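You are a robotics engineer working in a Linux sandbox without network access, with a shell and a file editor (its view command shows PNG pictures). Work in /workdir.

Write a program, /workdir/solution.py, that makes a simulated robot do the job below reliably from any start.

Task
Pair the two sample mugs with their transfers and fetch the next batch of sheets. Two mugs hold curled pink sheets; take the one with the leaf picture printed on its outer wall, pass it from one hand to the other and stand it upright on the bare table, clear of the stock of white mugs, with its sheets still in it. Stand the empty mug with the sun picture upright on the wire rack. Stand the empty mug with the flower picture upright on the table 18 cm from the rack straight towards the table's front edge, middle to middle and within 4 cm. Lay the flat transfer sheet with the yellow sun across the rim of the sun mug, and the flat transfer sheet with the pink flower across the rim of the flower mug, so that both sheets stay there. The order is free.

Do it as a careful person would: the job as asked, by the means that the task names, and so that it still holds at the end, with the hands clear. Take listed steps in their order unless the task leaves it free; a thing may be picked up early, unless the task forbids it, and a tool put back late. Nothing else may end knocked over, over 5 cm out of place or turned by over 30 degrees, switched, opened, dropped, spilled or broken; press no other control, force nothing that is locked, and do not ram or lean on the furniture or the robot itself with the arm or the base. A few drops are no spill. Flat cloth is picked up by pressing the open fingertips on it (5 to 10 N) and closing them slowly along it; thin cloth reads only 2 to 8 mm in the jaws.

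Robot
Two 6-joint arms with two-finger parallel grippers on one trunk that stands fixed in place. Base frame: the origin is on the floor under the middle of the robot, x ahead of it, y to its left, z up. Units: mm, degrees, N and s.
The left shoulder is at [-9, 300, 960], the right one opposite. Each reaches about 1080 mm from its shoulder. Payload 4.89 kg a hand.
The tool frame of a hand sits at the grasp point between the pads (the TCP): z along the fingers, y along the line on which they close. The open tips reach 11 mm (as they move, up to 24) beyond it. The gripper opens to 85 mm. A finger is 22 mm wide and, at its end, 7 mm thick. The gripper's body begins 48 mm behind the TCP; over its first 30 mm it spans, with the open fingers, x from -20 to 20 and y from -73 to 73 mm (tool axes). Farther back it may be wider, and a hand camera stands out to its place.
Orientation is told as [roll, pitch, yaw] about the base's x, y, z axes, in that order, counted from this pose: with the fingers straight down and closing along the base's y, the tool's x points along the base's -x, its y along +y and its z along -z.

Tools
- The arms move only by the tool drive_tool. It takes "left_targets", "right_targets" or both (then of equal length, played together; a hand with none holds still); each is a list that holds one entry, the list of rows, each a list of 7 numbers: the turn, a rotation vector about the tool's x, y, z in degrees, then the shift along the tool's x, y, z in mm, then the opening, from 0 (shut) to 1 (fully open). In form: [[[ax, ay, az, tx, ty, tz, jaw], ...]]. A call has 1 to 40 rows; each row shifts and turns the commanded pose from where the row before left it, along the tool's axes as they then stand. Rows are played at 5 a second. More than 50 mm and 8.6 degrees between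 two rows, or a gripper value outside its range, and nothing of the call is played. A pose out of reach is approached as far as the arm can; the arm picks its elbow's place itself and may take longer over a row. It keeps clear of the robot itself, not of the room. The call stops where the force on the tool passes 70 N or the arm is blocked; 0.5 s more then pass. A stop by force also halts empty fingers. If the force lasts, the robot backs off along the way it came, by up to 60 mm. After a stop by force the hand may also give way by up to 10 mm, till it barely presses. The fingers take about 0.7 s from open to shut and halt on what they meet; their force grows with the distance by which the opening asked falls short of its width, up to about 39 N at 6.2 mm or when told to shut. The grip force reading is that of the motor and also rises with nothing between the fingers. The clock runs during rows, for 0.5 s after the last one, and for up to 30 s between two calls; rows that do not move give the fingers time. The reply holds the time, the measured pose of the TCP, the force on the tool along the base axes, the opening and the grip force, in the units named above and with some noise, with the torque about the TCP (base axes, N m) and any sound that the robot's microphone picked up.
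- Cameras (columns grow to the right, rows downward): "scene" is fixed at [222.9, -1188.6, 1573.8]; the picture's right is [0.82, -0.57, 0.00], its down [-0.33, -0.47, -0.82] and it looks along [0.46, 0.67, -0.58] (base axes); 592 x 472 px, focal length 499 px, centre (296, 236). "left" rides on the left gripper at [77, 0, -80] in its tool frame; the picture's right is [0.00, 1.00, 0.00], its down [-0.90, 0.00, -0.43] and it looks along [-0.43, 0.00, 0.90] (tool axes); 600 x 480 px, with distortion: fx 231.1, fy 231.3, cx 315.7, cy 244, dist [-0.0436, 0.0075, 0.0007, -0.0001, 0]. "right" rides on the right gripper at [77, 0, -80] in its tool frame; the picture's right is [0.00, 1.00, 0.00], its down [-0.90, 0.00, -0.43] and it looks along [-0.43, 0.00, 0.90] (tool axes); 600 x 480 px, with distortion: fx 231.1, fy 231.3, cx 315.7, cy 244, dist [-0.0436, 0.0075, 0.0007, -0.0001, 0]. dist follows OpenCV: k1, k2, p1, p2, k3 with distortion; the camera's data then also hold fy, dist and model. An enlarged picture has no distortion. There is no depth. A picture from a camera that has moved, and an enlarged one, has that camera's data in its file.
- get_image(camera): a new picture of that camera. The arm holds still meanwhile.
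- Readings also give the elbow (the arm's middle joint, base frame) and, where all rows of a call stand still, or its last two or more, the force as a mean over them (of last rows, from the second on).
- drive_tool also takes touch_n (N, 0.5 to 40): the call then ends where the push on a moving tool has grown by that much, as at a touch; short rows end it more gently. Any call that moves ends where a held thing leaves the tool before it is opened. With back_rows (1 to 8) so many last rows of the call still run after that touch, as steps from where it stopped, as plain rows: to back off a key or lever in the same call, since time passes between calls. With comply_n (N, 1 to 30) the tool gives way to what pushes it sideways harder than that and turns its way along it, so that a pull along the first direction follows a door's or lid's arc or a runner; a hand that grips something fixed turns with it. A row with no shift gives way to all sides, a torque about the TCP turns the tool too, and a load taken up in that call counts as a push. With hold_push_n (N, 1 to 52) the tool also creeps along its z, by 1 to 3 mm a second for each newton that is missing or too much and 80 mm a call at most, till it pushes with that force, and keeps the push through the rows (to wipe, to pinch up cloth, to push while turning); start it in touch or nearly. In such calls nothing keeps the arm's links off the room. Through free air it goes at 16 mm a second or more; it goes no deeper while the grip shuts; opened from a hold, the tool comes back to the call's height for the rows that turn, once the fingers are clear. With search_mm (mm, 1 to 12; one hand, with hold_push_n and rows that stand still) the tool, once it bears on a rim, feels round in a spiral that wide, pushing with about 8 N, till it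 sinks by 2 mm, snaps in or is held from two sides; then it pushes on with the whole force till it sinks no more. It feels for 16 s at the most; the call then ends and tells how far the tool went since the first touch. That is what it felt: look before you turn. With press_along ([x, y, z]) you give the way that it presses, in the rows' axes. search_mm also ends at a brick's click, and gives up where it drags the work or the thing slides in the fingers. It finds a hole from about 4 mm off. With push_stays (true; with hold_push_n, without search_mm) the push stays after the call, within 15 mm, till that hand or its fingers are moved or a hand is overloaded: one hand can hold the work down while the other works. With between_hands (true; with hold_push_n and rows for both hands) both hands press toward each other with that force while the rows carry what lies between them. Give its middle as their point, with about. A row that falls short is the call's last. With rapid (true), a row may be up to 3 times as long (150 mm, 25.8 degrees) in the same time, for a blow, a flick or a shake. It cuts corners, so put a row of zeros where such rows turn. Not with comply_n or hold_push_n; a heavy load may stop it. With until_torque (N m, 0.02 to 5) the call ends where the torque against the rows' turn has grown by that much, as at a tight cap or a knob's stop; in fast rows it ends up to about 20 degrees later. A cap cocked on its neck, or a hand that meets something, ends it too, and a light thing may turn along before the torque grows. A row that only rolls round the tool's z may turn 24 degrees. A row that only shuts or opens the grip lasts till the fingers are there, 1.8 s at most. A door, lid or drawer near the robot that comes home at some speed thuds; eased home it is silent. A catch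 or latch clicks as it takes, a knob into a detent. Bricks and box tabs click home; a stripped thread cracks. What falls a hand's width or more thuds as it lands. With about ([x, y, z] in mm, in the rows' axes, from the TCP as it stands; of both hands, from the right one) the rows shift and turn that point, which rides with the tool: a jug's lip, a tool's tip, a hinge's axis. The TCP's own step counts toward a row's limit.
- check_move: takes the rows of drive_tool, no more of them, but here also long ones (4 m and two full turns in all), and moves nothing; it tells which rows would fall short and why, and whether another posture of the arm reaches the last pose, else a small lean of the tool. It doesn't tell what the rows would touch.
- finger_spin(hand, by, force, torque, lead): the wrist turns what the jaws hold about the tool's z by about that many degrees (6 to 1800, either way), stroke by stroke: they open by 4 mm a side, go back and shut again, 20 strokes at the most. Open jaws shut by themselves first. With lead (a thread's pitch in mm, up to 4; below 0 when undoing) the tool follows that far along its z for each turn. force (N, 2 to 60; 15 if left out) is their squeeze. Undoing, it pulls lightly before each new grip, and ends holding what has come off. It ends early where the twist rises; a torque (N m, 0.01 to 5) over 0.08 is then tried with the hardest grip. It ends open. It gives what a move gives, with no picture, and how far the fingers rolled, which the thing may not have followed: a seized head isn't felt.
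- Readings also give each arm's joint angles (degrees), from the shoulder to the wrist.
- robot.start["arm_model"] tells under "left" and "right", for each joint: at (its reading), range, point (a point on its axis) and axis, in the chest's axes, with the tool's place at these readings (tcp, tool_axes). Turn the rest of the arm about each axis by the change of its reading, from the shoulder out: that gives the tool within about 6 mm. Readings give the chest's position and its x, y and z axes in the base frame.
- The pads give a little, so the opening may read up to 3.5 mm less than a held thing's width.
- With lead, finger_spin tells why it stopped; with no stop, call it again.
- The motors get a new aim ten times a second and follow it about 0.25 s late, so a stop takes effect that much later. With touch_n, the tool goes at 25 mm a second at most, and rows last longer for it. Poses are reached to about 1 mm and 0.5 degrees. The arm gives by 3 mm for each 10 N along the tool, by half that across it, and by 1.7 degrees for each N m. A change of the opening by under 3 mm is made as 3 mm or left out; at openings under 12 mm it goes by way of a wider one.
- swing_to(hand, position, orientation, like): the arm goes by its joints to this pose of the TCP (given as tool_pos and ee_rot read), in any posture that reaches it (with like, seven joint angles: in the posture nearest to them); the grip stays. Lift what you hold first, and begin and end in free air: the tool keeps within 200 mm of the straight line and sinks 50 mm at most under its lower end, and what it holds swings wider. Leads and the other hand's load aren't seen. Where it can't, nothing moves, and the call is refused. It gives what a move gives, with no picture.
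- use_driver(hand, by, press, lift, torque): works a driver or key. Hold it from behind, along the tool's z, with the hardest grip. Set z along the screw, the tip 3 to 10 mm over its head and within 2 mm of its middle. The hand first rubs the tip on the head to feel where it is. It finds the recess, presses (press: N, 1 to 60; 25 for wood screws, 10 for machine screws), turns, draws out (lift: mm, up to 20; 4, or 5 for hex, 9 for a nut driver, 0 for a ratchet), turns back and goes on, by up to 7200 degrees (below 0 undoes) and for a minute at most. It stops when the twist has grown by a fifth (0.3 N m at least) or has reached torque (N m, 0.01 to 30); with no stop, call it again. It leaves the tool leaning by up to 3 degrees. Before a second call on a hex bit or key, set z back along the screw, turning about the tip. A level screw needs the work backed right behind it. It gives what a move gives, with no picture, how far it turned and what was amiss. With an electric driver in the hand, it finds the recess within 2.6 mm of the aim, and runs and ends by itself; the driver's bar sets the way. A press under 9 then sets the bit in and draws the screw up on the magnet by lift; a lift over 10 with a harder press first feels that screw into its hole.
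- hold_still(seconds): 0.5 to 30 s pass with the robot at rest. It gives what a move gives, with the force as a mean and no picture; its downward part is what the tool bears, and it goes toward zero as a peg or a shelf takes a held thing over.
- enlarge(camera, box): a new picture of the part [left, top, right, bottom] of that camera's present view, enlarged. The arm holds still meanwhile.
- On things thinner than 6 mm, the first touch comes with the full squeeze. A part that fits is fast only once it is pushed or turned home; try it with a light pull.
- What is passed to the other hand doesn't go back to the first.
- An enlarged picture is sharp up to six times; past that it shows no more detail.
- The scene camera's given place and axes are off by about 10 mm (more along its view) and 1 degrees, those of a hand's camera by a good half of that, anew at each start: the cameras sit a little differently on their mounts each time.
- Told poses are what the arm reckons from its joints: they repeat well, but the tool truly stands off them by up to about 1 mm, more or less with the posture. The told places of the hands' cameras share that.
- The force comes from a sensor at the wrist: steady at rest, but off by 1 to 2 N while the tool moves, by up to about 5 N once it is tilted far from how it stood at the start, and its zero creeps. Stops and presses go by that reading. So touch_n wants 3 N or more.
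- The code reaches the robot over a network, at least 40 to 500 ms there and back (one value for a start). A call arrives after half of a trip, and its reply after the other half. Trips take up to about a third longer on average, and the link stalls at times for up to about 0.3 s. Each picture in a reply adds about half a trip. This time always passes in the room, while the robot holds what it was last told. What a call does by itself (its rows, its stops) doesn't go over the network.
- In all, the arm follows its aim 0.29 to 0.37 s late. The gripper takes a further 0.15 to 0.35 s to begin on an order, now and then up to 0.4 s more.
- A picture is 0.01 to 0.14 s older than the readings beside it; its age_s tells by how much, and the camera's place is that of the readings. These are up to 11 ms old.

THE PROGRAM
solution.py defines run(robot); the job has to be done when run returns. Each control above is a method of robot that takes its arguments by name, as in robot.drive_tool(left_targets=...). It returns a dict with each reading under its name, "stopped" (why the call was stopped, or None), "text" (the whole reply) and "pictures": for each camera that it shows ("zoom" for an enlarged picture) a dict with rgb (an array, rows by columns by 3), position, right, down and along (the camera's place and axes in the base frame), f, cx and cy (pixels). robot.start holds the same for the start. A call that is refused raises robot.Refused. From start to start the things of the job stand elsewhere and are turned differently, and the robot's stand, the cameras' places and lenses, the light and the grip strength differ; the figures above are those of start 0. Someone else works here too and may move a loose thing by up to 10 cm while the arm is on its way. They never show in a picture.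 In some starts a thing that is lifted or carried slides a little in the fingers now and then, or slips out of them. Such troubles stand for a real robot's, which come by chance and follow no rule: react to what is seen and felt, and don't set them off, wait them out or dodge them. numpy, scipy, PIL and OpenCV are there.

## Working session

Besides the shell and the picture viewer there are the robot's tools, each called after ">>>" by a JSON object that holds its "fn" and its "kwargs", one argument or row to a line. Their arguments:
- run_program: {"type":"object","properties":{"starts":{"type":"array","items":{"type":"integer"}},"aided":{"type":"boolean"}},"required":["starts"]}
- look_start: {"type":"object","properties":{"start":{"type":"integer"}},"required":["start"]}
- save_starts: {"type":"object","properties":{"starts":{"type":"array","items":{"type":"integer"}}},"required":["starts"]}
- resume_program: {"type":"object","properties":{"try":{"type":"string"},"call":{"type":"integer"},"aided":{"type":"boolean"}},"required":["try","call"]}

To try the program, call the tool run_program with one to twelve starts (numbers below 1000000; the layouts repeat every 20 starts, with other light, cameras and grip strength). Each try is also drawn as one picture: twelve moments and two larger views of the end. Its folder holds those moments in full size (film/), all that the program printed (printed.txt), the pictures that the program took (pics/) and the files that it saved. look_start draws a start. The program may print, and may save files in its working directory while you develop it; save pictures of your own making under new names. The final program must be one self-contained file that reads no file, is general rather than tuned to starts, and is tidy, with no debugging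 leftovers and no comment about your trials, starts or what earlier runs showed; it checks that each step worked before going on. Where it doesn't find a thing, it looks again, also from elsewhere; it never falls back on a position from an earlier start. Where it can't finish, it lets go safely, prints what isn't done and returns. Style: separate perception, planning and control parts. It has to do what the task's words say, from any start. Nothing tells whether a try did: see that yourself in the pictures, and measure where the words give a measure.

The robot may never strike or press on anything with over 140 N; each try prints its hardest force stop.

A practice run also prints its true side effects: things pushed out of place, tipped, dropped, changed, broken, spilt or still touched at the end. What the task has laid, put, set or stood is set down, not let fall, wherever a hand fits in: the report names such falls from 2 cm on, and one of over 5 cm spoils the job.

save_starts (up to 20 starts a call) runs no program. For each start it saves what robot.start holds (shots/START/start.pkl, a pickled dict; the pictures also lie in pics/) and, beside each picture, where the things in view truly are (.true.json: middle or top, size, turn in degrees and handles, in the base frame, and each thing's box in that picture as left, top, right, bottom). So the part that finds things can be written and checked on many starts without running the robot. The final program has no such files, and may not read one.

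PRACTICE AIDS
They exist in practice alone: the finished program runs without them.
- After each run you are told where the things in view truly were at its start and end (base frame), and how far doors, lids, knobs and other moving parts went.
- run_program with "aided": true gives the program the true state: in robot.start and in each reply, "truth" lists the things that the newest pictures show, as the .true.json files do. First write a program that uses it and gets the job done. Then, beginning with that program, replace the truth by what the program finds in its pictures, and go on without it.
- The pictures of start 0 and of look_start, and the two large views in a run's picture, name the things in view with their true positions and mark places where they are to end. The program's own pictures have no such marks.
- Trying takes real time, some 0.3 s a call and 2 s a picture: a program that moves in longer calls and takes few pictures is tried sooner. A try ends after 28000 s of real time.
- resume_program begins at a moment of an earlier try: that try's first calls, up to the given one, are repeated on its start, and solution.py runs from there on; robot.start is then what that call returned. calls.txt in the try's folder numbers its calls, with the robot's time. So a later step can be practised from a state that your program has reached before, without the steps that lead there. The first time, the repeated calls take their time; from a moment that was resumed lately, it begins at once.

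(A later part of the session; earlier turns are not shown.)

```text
truly, at the end (base frame, mm): leaf holder mug middle [737.0, 306.0, 808.0], turned -50.0 degrees; work table top [686.0, 305.0, 760.0], turned -90.0 degrees; sun mug middle [761.0, 4.0, 828.0], turned 1.0 degrees; cooling rack top [745.0, 5.0, 780.0], turned -90.0 degrees; sun transfer sheet middle [742.0, 4.0, 876.0], its own corners [[681.0, 25.0, 875.0], [717.0, -55.0, 875.0], [802.0, -17.0, 875.0], [767.0, 63.0, 875.0]], 100% lying open; flower mug middle [583.0, 5.0, 808.0], turned -1.0 degrees; flower transfer sheet middle [563.0, 6.0, 856.0], its own corners [[500.0, 18.0, 854.0], [547.0, -56.0, 855.0], [626.0, -5.0, 855.0], [578.0, 68.0, 855.0]], 100% lying open; leaf transfer sheet middle [711.0, 331.0, 814.0], its own corners [[698.0, 296.0, 767.0], [743.0, 350.0, 767.0], [745.0, 348.0, 861.0], [699.0, 295.0, 861.0]], 7% lying open; leaf transfer sheet middle [717.0, 329.0, 814.0], its own corners [[698.0, 296.0, 767.0], [751.0, 344.0, 767.0], [753.0, 342.0, 861.0], [699.0, 295.0, 861.0]], 6% lying open; hills transfer sheet middle [720.0, 324.0, 814.0], its own corners [[707.0, 289.0, 767.0], [751.0, 343.0, 767.0], [753.0, 342.0, 861.0], [709.0, 287.0, 861.0]], 8% lying open; blank mug middle [510.0, -507.0, 808.0], turned 44.0 degrees; blank mug middle [592.0, -493.0, 808.0], turned 45.0 degrees; blank mug middle [675.0, -480.0, 808.0], turned 39.0 degrees; blank mug middle [584.0, -575.0, 808.0], turned 44.0 degrees; blank mug middle [482.0, -611.0, 808.0], turned -53.0 degrees; blank mug middle [733.0, -502.0, 808.0], turned -131.0 degrees
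truly, parts that move: tape roll turns from 0 (shut) to 360 (open) degrees: 3.3 at the start, 3.3 to 3.3 on the way, 3.3 at the end; brown gift box lid turns from 0 (shut) to 125 (open) degrees: -0 at the start, -0 to -0 on the way, -0 at the end
The job is done.

start 3159: the program ran to its end; ended at 333 s after 162 calls; force stops 0; side effects: none; picture: runs/018_start3159/film.png
truly, at the start (base frame, mm): leaf holder mug middle [856.0, -825.0, 903.0], turned 128.0 degrees; work table top [736.0, 305.0, 760.0], turned -90.0 degrees; sun mug middle [685.0, -331.0, 808.0], turned 74.0 degrees; cooling rack top [789.0, -155.0, 780.0], turned -90.0 degrees; sun transfer sheet middle [520.0, -350.0, 760.0], its own corners [[469.0, -311.0, 760.0], [478.0, -399.0, 760.0], [571.0, -389.0, 760.0], [562.0, -301.0, 760.0]], 100% lying open; flower mug middle [897.0, -360.0, 808.0], turned 0.0 degrees; flower transfer sheet middle [510.0, -210.0, 760.0], its own corners [[470.0, -160.0, 760.0], [457.0, -247.0, 760.0], [550.0, -260.0, 760.0], [563.0, -173.0, 760.0]], 100% lying open; blank mug middle [698.0, -650.0, 903.0], turned -45.0 degrees; blank mug middle [642.0, -493.0, 808.0], turned 45.0 degrees; blank mug middle [725.0, -480.0, 808.0], turned 39.0 degrees; blank mug middle [853.0, -574.0, 903.0], turned -60.0 degrees; blank mug middle [560.0, -507.0, 808.0], turned 44.0 degrees; blank mug middle [777.0, -667.0, 903.0], turned -60.0 degrees; blank mug middle [634.0, -575.0, 808.0], turned 44.0 degrees; blank mug middle [693.0, -587.0, 808.0], turned -128.0 degrees; blank mug middle [783.0, -502.0, 808.0], turned -131.0 degrees
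truly, at the end (base frame, mm): leaf holder mug middle [845.0, 144.0, 808.0], turned -62.0 degrees; work table top [736.0, 305.0, 760.0], turned -90.0 degrees; sun mug middle [805.0, -154.0, 828.0], turned 1.0 degrees; cooling rack top [789.0, -155.0, 780.0], turned -90.0 degrees; sun transfer sheet middle [785.0, -153.0, 876.0], its own corners [[724.0, -132.0, 875.0], [760.0, -212.0, 875.0], [846.0, -173.0, 875.0], [810.0, -93.0, 875.0]], 100% lying open; flower mug middle [626.0, -155.0, 808.0], turned 0.0 degrees; flower transfer sheet middle [606.0, -154.0, 856.0], its own corners [[544.0, -136.0, 854.0], [584.0, -214.0, 855.0], [668.0, -171.0, 855.0], [628.0, -93.0, 855.0]], 100% lying open; blank mug middle [560.0, -507.0, 808.0], turned 44.0 degrees; blank mug middle [642.0, -493.0, 808.0], turned 45.0 degrees; blank mug middle [725.0, -480.0, 808.0], turned 39.0 degrees; wire cooling rack middle [789.0, -155.0, 770.0], turned -90.0 degrees; blank mug middle [532.0, -611.0, 808.0], turned -53.0 degrees; blank mug middle [634.0, -575.0, 808.0], turned 44.0 degrees; leaf transfer sheet middle [825.0, 175.0, 814.0], its own corners [[805.0, 143.0, 767.0], [860.0, 187.0, 767.0], [861.0, 185.0, 861.0], [806.0, 142.0, 861.0]], 7% lying open; leaf transfer sheet middle [830.0, 171.0, 814.0], its own corners [[805.0, 142.0, 767.0], [867.0, 179.0, 767.0], [868.0, 177.0, 861.0], [806.0, 141.0, 861.0]], 7% lying open; blank mug middle [693.0, -587.0, 808.0], turned -128.0 degrees
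truly, parts that move: tape roll turns from 0 (shut) to 360 (open) degrees: 3.3 at the start, 3.3 to 3.3 on the way, 3.3 at the end; brown gift box lid turns from 0 (shut) to 125 (open) degrees: -0 at the start, -0 to -0 on the way, -0 at the end
The job is done.

start 3180: the program ran to its end; ended at 391 s after 162 calls; force stops 0; side effects: none; picture: runs/018_start3180/film.png
truly, at the start (base frame, mm): leaf holder mug middle [806.0, -875.0, 903.0], turned 128.0 degrees; work table top [686.0, 255.0, 760.0], turned -90.0 degrees; sun mug middle [647.0, -410.0, 808.0], turned 0.0 degrees; cooling rack top [750.0, -161.0, 780.0], turned -90.0 degrees; sun transfer sheet middle [470.0, -400.0, 760.0], its own corners [[419.0, -361.0, 760.0], [428.0, -449.0, 760.0], [521.0, -439.0, 760.0], [512.0, -351.0, 760.0]], 100% lying open; flower mug middle [860.0, -397.0, 808.0], turned -23.0 degrees; flower transfer sheet middle [460.0, -260.0, 760.0], its own corners [[420.0, -210.0, 760.0], [407.0, -297.0, 760.0], [500.0, -310.0, 760.0], [513.0, -223.0, 760.0]], 100% lying open; blank mug middle [484.0, -746.0, 808.0], turned -49.0 degrees; wire cooling rack middle [750.0, -161.0, 770.0], turned -90.0 degrees; blank mug middle [474.0, -831.0, 808.0], turned -138.0 degrees; blank mug middle [463.0, -915.0, 808.0], turned -121.0 degrees; blank mug middle [482.0, -661.0, 808.0], turned -53.0 degrees; tape strip middle [582.0, -826.0, 934.0], its own corners [[569.0, -803.0, 932.0], [560.0, -811.0, 932.0], [595.0, -849.0, 937.0], [604.0, -841.0, 937.0]], 100% lying open; blank mug middle [481.0, -992.0, 808.0], turned -128.0 degrees; blank mug middle [551.0, -702.0, 808.0], turned 118.0 degrees; blank mug middle [510.0, -557.0, 808.0], turned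 44.0 degrees
truly, at the end (base frame, mm): leaf holder mug middle [796.0, 125.0, 808.0], turned -58.0 degrees; work table top [686.0, 255.0, 760.0], turned -90.0 degrees; sun mug middle [766.0, -161.0, 828.0], turned 0.0 degrees; cooling rack top [750.0, -161.0, 780.0], turned -90.0 degrees; sun transfer sheet middle [746.0, -160.0, 876.0], its own corners [[686.0, -138.0, 875.0], [721.0, -219.0, 875.0], [807.0, -181.0, 875.0], [772.0, -101.0, 875.0]], 100% lying open; flower mug middle [586.0, -168.0, 808.0], turned -24.0 degrees; flower transfer sheet middle [568.0, -160.0, 856.0], its own corners [[507.0, -138.0, 854.0], [542.0, -219.0, 855.0], [628.0, -181.0, 855.0], [593.0, -101.0, 855.0]], 100% lying open; wire cooling rack middle [750.0, -161.0, 770.0], turned -90.0 degrees; blank mug middle [510.0, -557.0, 808.0], turned 44.0 degrees; blank mug middle [592.0, -543.0, 808.0], turned 45.0 degrees; blank mug middle [675.0, -530.0, 808.0], turned 39.0 degrees; mug press middle [715.0, 727.0, 827.0], turned -90.0 degrees; leaf transfer sheet middle [774.0, 154.0, 814.0], its own corners [[756.0, 121.0, 767.0], [809.0, 168.0, 767.0], [811.0, 166.0, 861.0], [757.0, 120.0, 861.0]], 7% lying open; leaf transfer sheet middle [779.0, 151.0, 814.0], its own corners [[757.0, 121.0, 767.0], [816.0, 160.0, 767.0], [817.0, 159.0, 861.0], [757.0, 120.0, 861.0]], 7% lying open; hills transfer sheet middle [782.0, 145.0, 814.0], its own corners [[764.0, 112.0, 767.0], [816.0, 160.0, 767.0], [818.0, 158.0, 861.0], [766.0, 110.0, 861.0]], 7% lying open; blank mug middle [733.0, -552.0, 808.0], turned -131.0 degrees
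truly, parts that move: tape roll turns from 0 (shut) to 360 (open) degrees: 3.3 at the start, 3.3 to 3.3 on the way, 3.3 at the end; brown gift box lid turns from 0 (shut) to 125 (open) degrees: -0 at the start, -0 to -0 on the way, -0 at the end
The job is done.

start 3203: the program ran to its end; ended at 370 s after 160 calls; force stops 0; side effects: none; picture: runs/018_start3203/film.png
truly, at the start (base frame, mm): leaf holder mug middle [806.0, -825.0, 903.0], turned 128.0 degrees; work table top [686.0, 305.0, 760.0], turned -90.0 degrees; sun mug middle [647.0, -360.0, 808.0], turned 0.0 degrees; cooling rack top [758.0, 30.0, 780.0], turned -90.0 degrees; sun transfer sheet middle [470.0, -350.0, 760.0], its own corners [[419.0, -311.0, 760.0], [428.0, -399.0, 760.0], [521.0, -389.0, 760.0], [512.0, -301.0, 760.0]], 100% lying open; flower mug middle [829.0, -341.0, 808.0], turned 13.0 degrees; flower transfer sheet middle [460.0, -210.0, 760.0], its own corners [[420.0, -160.0, 760.0], [407.0, -247.0, 760.0], [500.0, -260.0, 760.0], [513.0, -173.0, 760.0]], 100% lying open; wire cooling rack middle [758.0, 30.0, 770.0], turned -90.0 degrees; blank mug middle [474.0, -781.0, 808.0], turned -138.0 degrees; blank mug middle [463.0, -865.0, 808.0], turned -121.0 degrees; blank mug middle [484.0, -696.0, 808.0], turned -49.0 degrees; tape strip middle [583.0, -776.0, 934.0], its own corners [[569.0, -753.0, 932.0], [560.0, -761.0, 932.0], [596.0, -799.0, 937.0], [604.0, -791.0, 937.0]], 100% lying open; blank mug middle [482.0, -611.0, 808.0], turned -53.0 degrees; tape strip middle [615.0, -811.0, 951.0], its own corners [[605.0, -791.0, 937.0], [596.0, -799.0, 937.0], [625.0, -830.0, 966.0], [634.0, -822.0, 966.0]], 100% lying open; blank mug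 middle [481.0, -942.0, 808.0], turned -128.0 degrees; tape strip middle [645.0, -843.0, 967.0], its own corners [[634.0, -822.0, 966.0], [625.0, -831.0, 966.0], [655.0, -863.0, 962.0], [664.0, -855.0, 962.0]], 100% lying open
truly, at the end (base frame, mm): leaf holder mug middle [733.0, 328.0, 808.0], turned -52.0 degrees; work table top [686.0, 305.0, 760.0], turned -90.0 degrees; sun mug middle [771.0, 29.0, 828.0], turned -3.0 degrees; cooling rack top [758.0, 30.0, 780.0], turned -90.0 degrees; sun transfer sheet middle [750.0, 31.0, 876.0], its own corners [[690.0, 52.0, 875.0], [725.0, -28.0, 875.0], [811.0, 9.0, 875.0], [776.0, 90.0, 875.0]], 100% lying open; flower mug middle [592.0, 32.0, 808.0], turned 4.0 degrees; flower transfer sheet middle [572.0, 31.0, 856.0], its own corners [[509.0, 40.0, 854.0], [560.0, -32.0, 855.0], [636.0, 23.0, 855.0], [585.0, 94.0, 855.0]], 100% lying open; leaf transfer sheet middle [708.0, 354.0, 814.0], its own corners [[695.0, 319.0, 767.0], [741.0, 372.0, 767.0], [742.0, 371.0, 861.0], [694.0, 319.0, 861.0]], 7% lying open; leaf transfer sheet middle [713.0, 352.0, 814.0], its own corners [[695.0, 318.0, 767.0], [749.0, 365.0, 767.0], [749.0, 365.0, 861.0], [695.0, 318.0, 861.0]], 5% lying open; hills transfer sheet middle [716.0, 346.0, 814.0], its own corners [[704.0, 310.0, 767.0], [749.0, 365.0, 767.0], [750.0, 364.0, 861.0], [704.0, 310.0, 861.0]], 5% lying open; blank mug middle [510.0, -507.0, 808.0], turned 44.0 degrees; blank mug middle [592.0, -493.0, 808.0], turned 45.0 degrees; blank mug middle [675.0, -479.0, 808.0], turned 39.0 degrees; blank mug middle [584.0, -575.0, 808.0], turned 44.0 degrees; blank mug middle [482.0, -611.0, 808.0], turned -53.0 degrees; blank mug middle [733.0, -502.0, 808.0], turned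 -131.0 degrees
truly, parts that move: tape roll turns from 0 (shut) to 360 (open) degrees: 3.3 at the start, 3.3 to 3.3 on the way, 3.3 at the end; brown gift box lid turns from 0 (shut) to 125 (open) degrees: -0 at the start, -0 to -0 on the way, -0 at the end
The job is done.

start 3227: the program ran to its end; ended at 370 s after 162 calls; force stops 0; side effects: none; picture: runs/018_start3227/film.png
truly, at the start (base frame, mm): leaf holder mug middle [806.0, -875.0, 903.0], turned 128.0 degrees; work table top [686.0, 255.0, 760.0], turned -90.0 degrees; sun mug middle [647.0, -410.0, 808.0], turned 0.0 degrees; cooling rack top [737.0, -184.0, 780.0], turned -90.0 degrees; sun transfer sheet middle [470.0, -400.0, 760.0], its own corners [[419.0, -361.0, 760.0], [428.0, -449.0, 760.0], [521.0, -439.0, 760.0], [512.0, -351.0, 760.0]], 100% lying open; flower mug middle [826.0, -386.0, 808.0], turned 133.0 degrees; flower transfer sheet middle [460.0, -260.0, 760.0], its own corners [[420.0, -210.0, 760.0], [407.0, -297.0, 760.0], [500.0, -310.0, 760.0], [513.0, -223.0, 760.0]], 100% lying open; blank mug middle [484.0, -746.0, 808.0], turned -49.0 degrees; wire cooling rack middle [737.0, -184.0, 770.0], turned -90.0 degrees; blank mug middle [474.0, -831.0, 808.0], turned -138.0 degrees; blank mug middle [463.0, -915.0, 808.0], turned -121.0 degrees; blank mug middle [482.0, -661.0, 808.0], turned -53.0 degrees; tape strip middle [582.0, -826.0, 934.0], its own corners [[569.0, -803.0, 932.0], [560.0, -811.0, 932.0], [595.0, -849.0, 937.0], [604.0, -841.0, 937.0]], 100% lying open; blank mug middle [551.0, -702.0, 808.0], turned 118.0 degrees; blank mug middle [510.0, -557.0, 808.0], turned 44.0 degrees; blank mug middle [580.0, -813.0, 808.0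], turned -45.0 degrees
truly, at the end (base frame, mm): leaf holder mug middle [795.0, 103.0, 808.0], turned -63.0 degrees; work table top [686.0, 255.0, 760.0], turned -90.0 degrees; sun mug middle [753.0, -184.0, 828.0], turned 0.0 degrees; cooling rack top [737.0, -184.0, 780.0], turned -90.0 degrees; sun transfer sheet middle [734.0, -182.0, 876.0], its own corners [[673.0, -162.0, 875.0], [709.0, -242.0, 875.0], [795.0, -203.0, 875.0], [758.0, -123.0, 875.0]], 100% lying open; flower mug middle [546.0, -197.0, 808.0], turned -129.0 degrees; flower transfer sheet middle [555.0, -182.0, 856.0], its own corners [[495.0, -157.0, 855.0], [526.0, -240.0, 855.0], [614.0, -206.0, 855.0], [583.0, -124.0, 855.0]], 100% lying open; temperature dial middle [649.0, 653.0, 856.0], turned to -0.0 degrees (shut -55.0, open 55.0); wire cooling rack middle [737.0, -184.0, 770.0], turned -90.0 degrees; blank mug middle [510.0, -557.0, 808.0], turned 44.0 degrees; blank mug middle [592.0, -543.0, 808.0], turned 45.0 degrees; blank mug middle [675.0, -530.0, 808.0], turned 39.0 degrees; mug press middle [715.0, 727.0, 827.0], turned -90.0 degrees; leaf transfer sheet middle [775.0, 134.0, 814.0], its own corners [[756.0, 101.0, 767.0], [811.0, 146.0, 767.0], [812.0, 145.0, 861.0], [756.0, 101.0, 861.0]], 6% lying open; leaf transfer sheet middle [780.0, 130.0, 814.0], its own corners [[757.0, 101.0, 767.0], [817.0, 138.0, 767.0], [818.0, 137.0, 861.0], [757.0, 101.0, 861.0]], 7% lying open; blank mug middle [733.0, -552.0, 808.0], turned -131.0 degrees
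truly, parts that move: tape roll turns from 0 (shut) to 360 (open) degrees: 3.3 at the start, 3.3 to 3.3 on the way, 3.3 at the end; brown gift box lid turns from 0 (shut) to 125 (open) degrees: -0 at the start, -0 to -0 on the way, -0 at the end; temperature dial turns from -55 (shut) to 55 (open) degrees: -0 at the start, -0 to -0 on the way, -0 at the end
The job is done.

start 3258: the program ran to its end; ended at 338 s after 160 calls; force stops 0; side effects: none; picture: runs/018_start3258/film.png
truly, at the start (base frame, mm): leaf holder mug middle [806.0, -775.0, 903.0], turned 128.0 degrees; work table top [686.0, 355.0, 760.0], turned -90.0 degrees; sun mug middle [647.0, -310.0, 808.0], turned 0.0 degrees; cooling rack top [750.0, 87.0, 780.0], turned -90.0 degrees; sun transfer sheet middle [470.0, -300.0, 760.0], its own corners [[419.0, -261.0, 760.0], [428.0, -349.0, 760.0], [521.0, -339.0, 760.0], [512.0, -251.0, 760.0]], 100% lying open; flower mug middle [847.0, -310.0, 808.0], turned 0.0 degrees; flower transfer sheet middle [460.0, -160.0, 760.0], its own corners [[420.0, -110.0, 760.0], [407.0, -197.0, 760.0], [500.0, -210.0, 760.0], [513.0, -123.0, 760.0]], 100% lying open; blank mug middle [648.0, -600.0, 903.0], turned -45.0 degrees; blank mug middle [675.0, -429.0, 808.0], turned 39.0 degrees; blank mug middle [592.0, -443.0, 808.0], turned 45.0 degrees; blank mug middle [803.0, -524.0, 903.0], turned -60.0 degrees; blank mug middle [727.0, -617.0, 903.0], turned -59.0 degrees; blank mug middle [643.0, -536.0, 808.0], turned -128.0 degrees; blank mug middle [584.0, -525.0, 808.0], turned 44.0 degrees; blank mug middle [733.0, -452.0, 808.0], turned -131.0 degrees; blank mug middle [510.0, -457.0, 808.0], turned 44.0 degrees
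truly, at the end (base frame, mm): leaf holder mug middle [737.0, 387.0, 808.0], turned -48.0 degrees; work table top [686.0, 355.0, 760.0], turned -90.0 degrees; sun mug middle [766.0, 83.0, 828.0], turned 1.0 degrees; cooling rack top [750.0, 87.0, 780.0], turned -90.0 degrees; sun transfer sheet middle [747.0, 84.0, 876.0], its own corners [[685.0, 102.0, 875.0], [725.0, 24.0, 875.0], [809.0, 67.0, 875.0], [768.0, 145.0, 875.0]], 100% lying open; flower mug middle [588.0, 85.0, 808.0], turned -1.0 degrees; flower transfer sheet middle [567.0, 86.0, 856.0], its own corners [[503.0, 92.0, 854.0], [557.0, 23.0, 855.0], [631.0, 81.0, 855.0], [577.0, 150.0, 855.0]], 100% lying open; leaf transfer sheet middle [710.0, 412.0, 814.0], its own corners [[699.0, 376.0, 767.0], [742.0, 432.0, 767.0], [743.0, 431.0, 861.0], [700.0, 376.0, 861.0]], 6% lying open; blank mug middle [510.0, -457.0, 808.0], turned 44.0 degrees; leaf transfer sheet middle [716.0, 410.0, 814.0], its own corners [[700.0, 376.0, 767.0], [750.0, 426.0, 767.0], [751.0, 426.0, 861.0], [700.0, 375.0, 861.0]], 6% lying open; hills transfer sheet middle [720.0, 404.0, 814.0], its own corners [[710.0, 368.0, 767.0], [751.0, 425.0, 767.0], [751.0, 425.0, 861.0], [710.0, 368.0, 861.0]], 6% lying open; blank mug middle [592.0, -443.0, 808.0], turned 45.0 degrees; blank mug middle [675.0, -429.0, 808.0], turned 39.0 degrees; blank mug middle [584.0, -525.0, 808.0], turned 44.0 degrees; blank mug middle [482.0, -561.0, 808.0], turned -53.0 degrees; blank mug middle [643.0, -536.0, 808.0], turned -128.0 degrees
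truly, parts that move: start key slides from 0 (shut) to 2 (open) mm: -0 at the start, -0 to -0 on the way, -0 at the end; tape roll turns from 0 (shut) to 360 (open) degrees: 3.3 at the start, 3.3 to 3.3 on the way, 3.3 at the end; brown gift box lid turns from 0 (shut) to 125 (open) degrees: -0 at the start, -0 to -0 on the way, -0 at the end
The job is done.
```

```bash
cd /workdir && md5sum solution.py dev/final_v3.py && wc -l solution.py && ls runs | grep '^018' && ls runs/018_start3006 runs/018_start3006/film
```

```text
b3c4fd12ba028bc0cf94f6ac1f8fc7b4  solution.py
b3c4fd12ba028bc0cf94f6ac1f8fc7b4  dev/final_v3.py
1954 solution.py
018_start3006
018_start3028
018_start3050
018_start3072
018_start3094
018_start3115
018_start3137
018_start3159
018_start3180
018_start3203
018_start3227
018_start3258
runs/018_start3006:
calls.txt
film
film.png
pics
printed.txt
solution.py

runs/018_start3006/film:
00_0s.png
01_20s.png
02_56s.png
03_77s.png
04_94s.png
05_125s.png
06_149s.png
07_191s.png
08_226s.png
09_270s.png
10_336s.png
11_374s.png
```

```bash
cd /workdir && python3 - <<'E'
import glob
from PIL import Image, ImageDraw
fs=sorted(glob.glob('runs/018_start*/film/11_*.png'))
ims=[Image.open(f).convert('RGB') for f in fs]
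print(ims[0].size)
w,h=ims[0].size
s=min(1,520/w); w2,h2=int(w*s),int(h*s)
M=Image.new('RGB',(w2*4,h2*3))
for i,(f,im) in enumerate(zip(fs,ims)):
    im=im.resize((w2,h2)); ImageDraw.Draw(im).text((4,4),f.split('/')[1],fill=(255,0,0))
    M.paste(im,((i%4)*w2,(i//4)*h2))
M.save('/tmp/end018.png')
E
for d in runs/018_start*; do cmp -s $d/solution.py solution.py && echo -n "same "; echo "$d: $(tail -n 1 $d/printed.txt)"; done
```

```text
(640, 400)
same runs/018_start3006: The job is done.
same runs/018_start3028: The job is done.
same runs/018_start3050: The job is done.
same runs/018_start3072: The job is done.
same runs/018_start3094: The job is done.
same runs/018_start3115: The job is done.
same runs/018_start3137: The job is done.
same runs/018_start3159: The job is done.
same runs/018_start3180: The job is done.
same runs/018_start3203: The job is done.
same runs/018_start3227: The job is done.
same runs/018_start3258: The job is done.
```

View /tmp/end018.png

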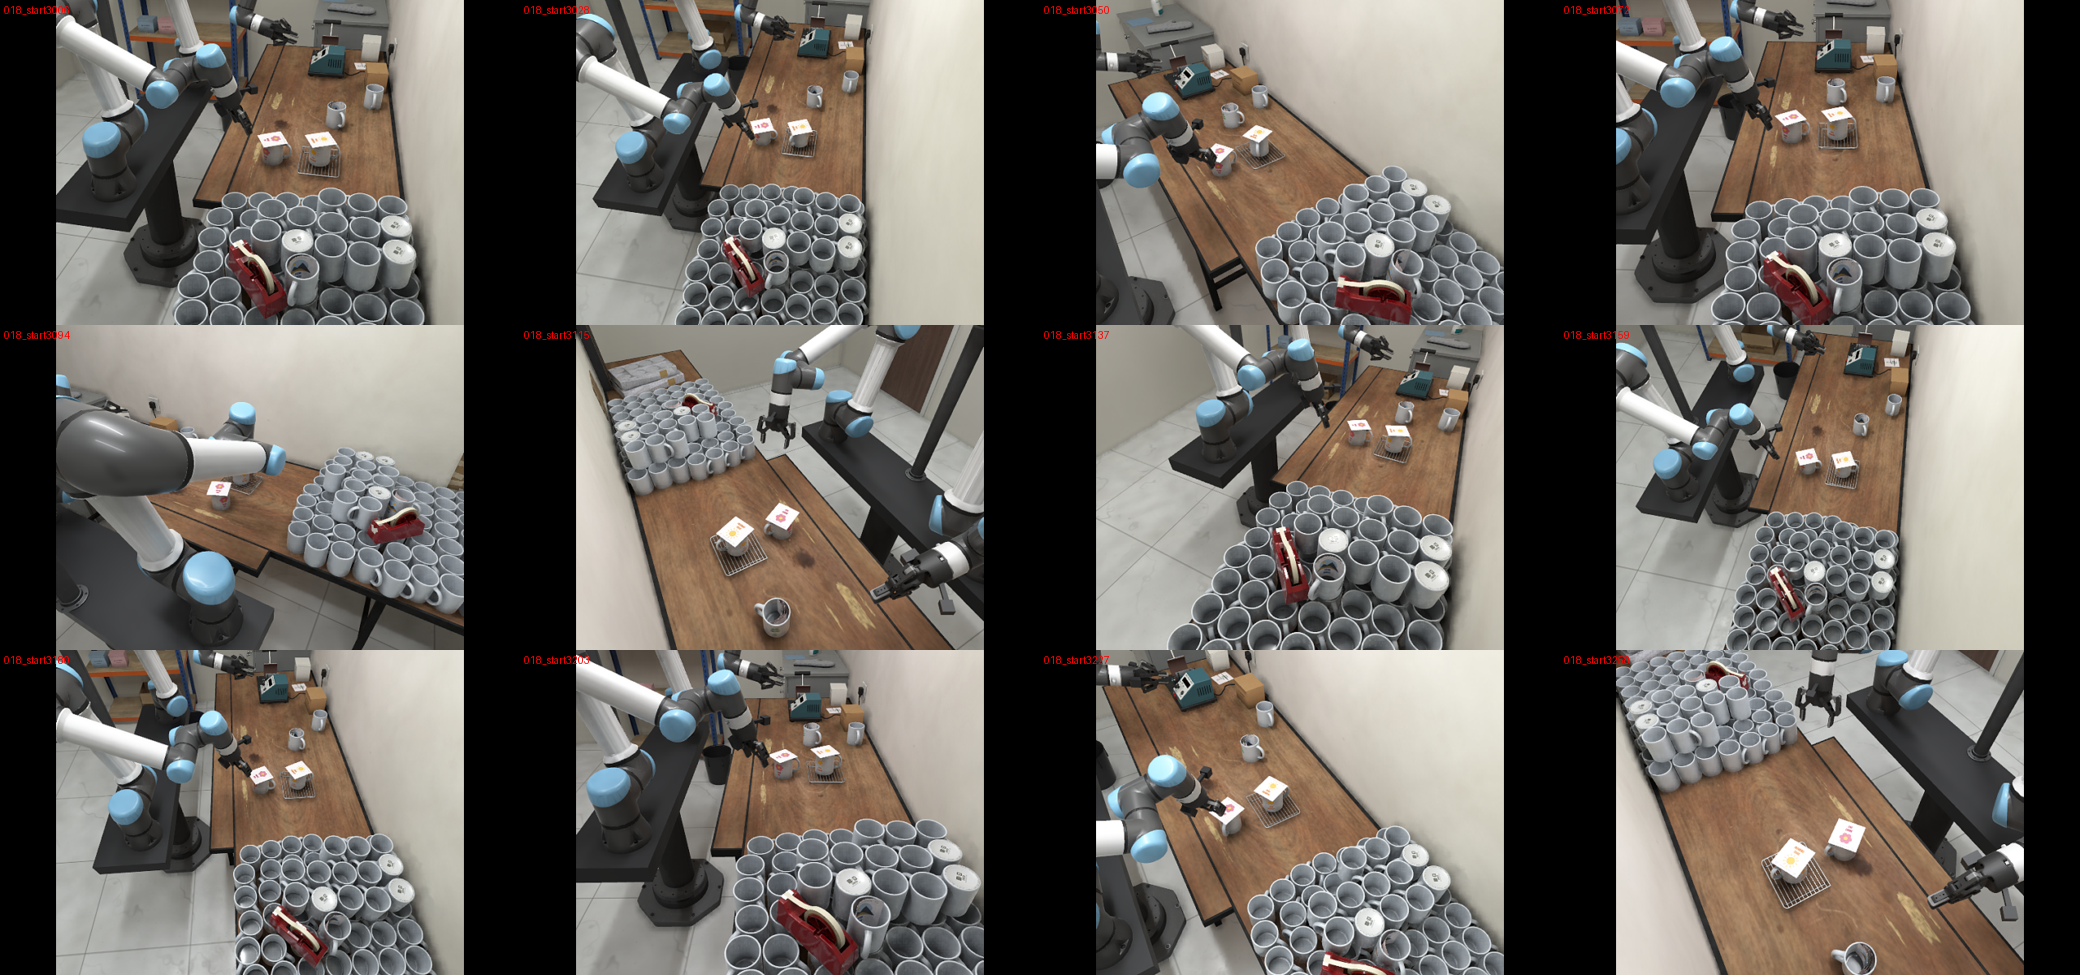

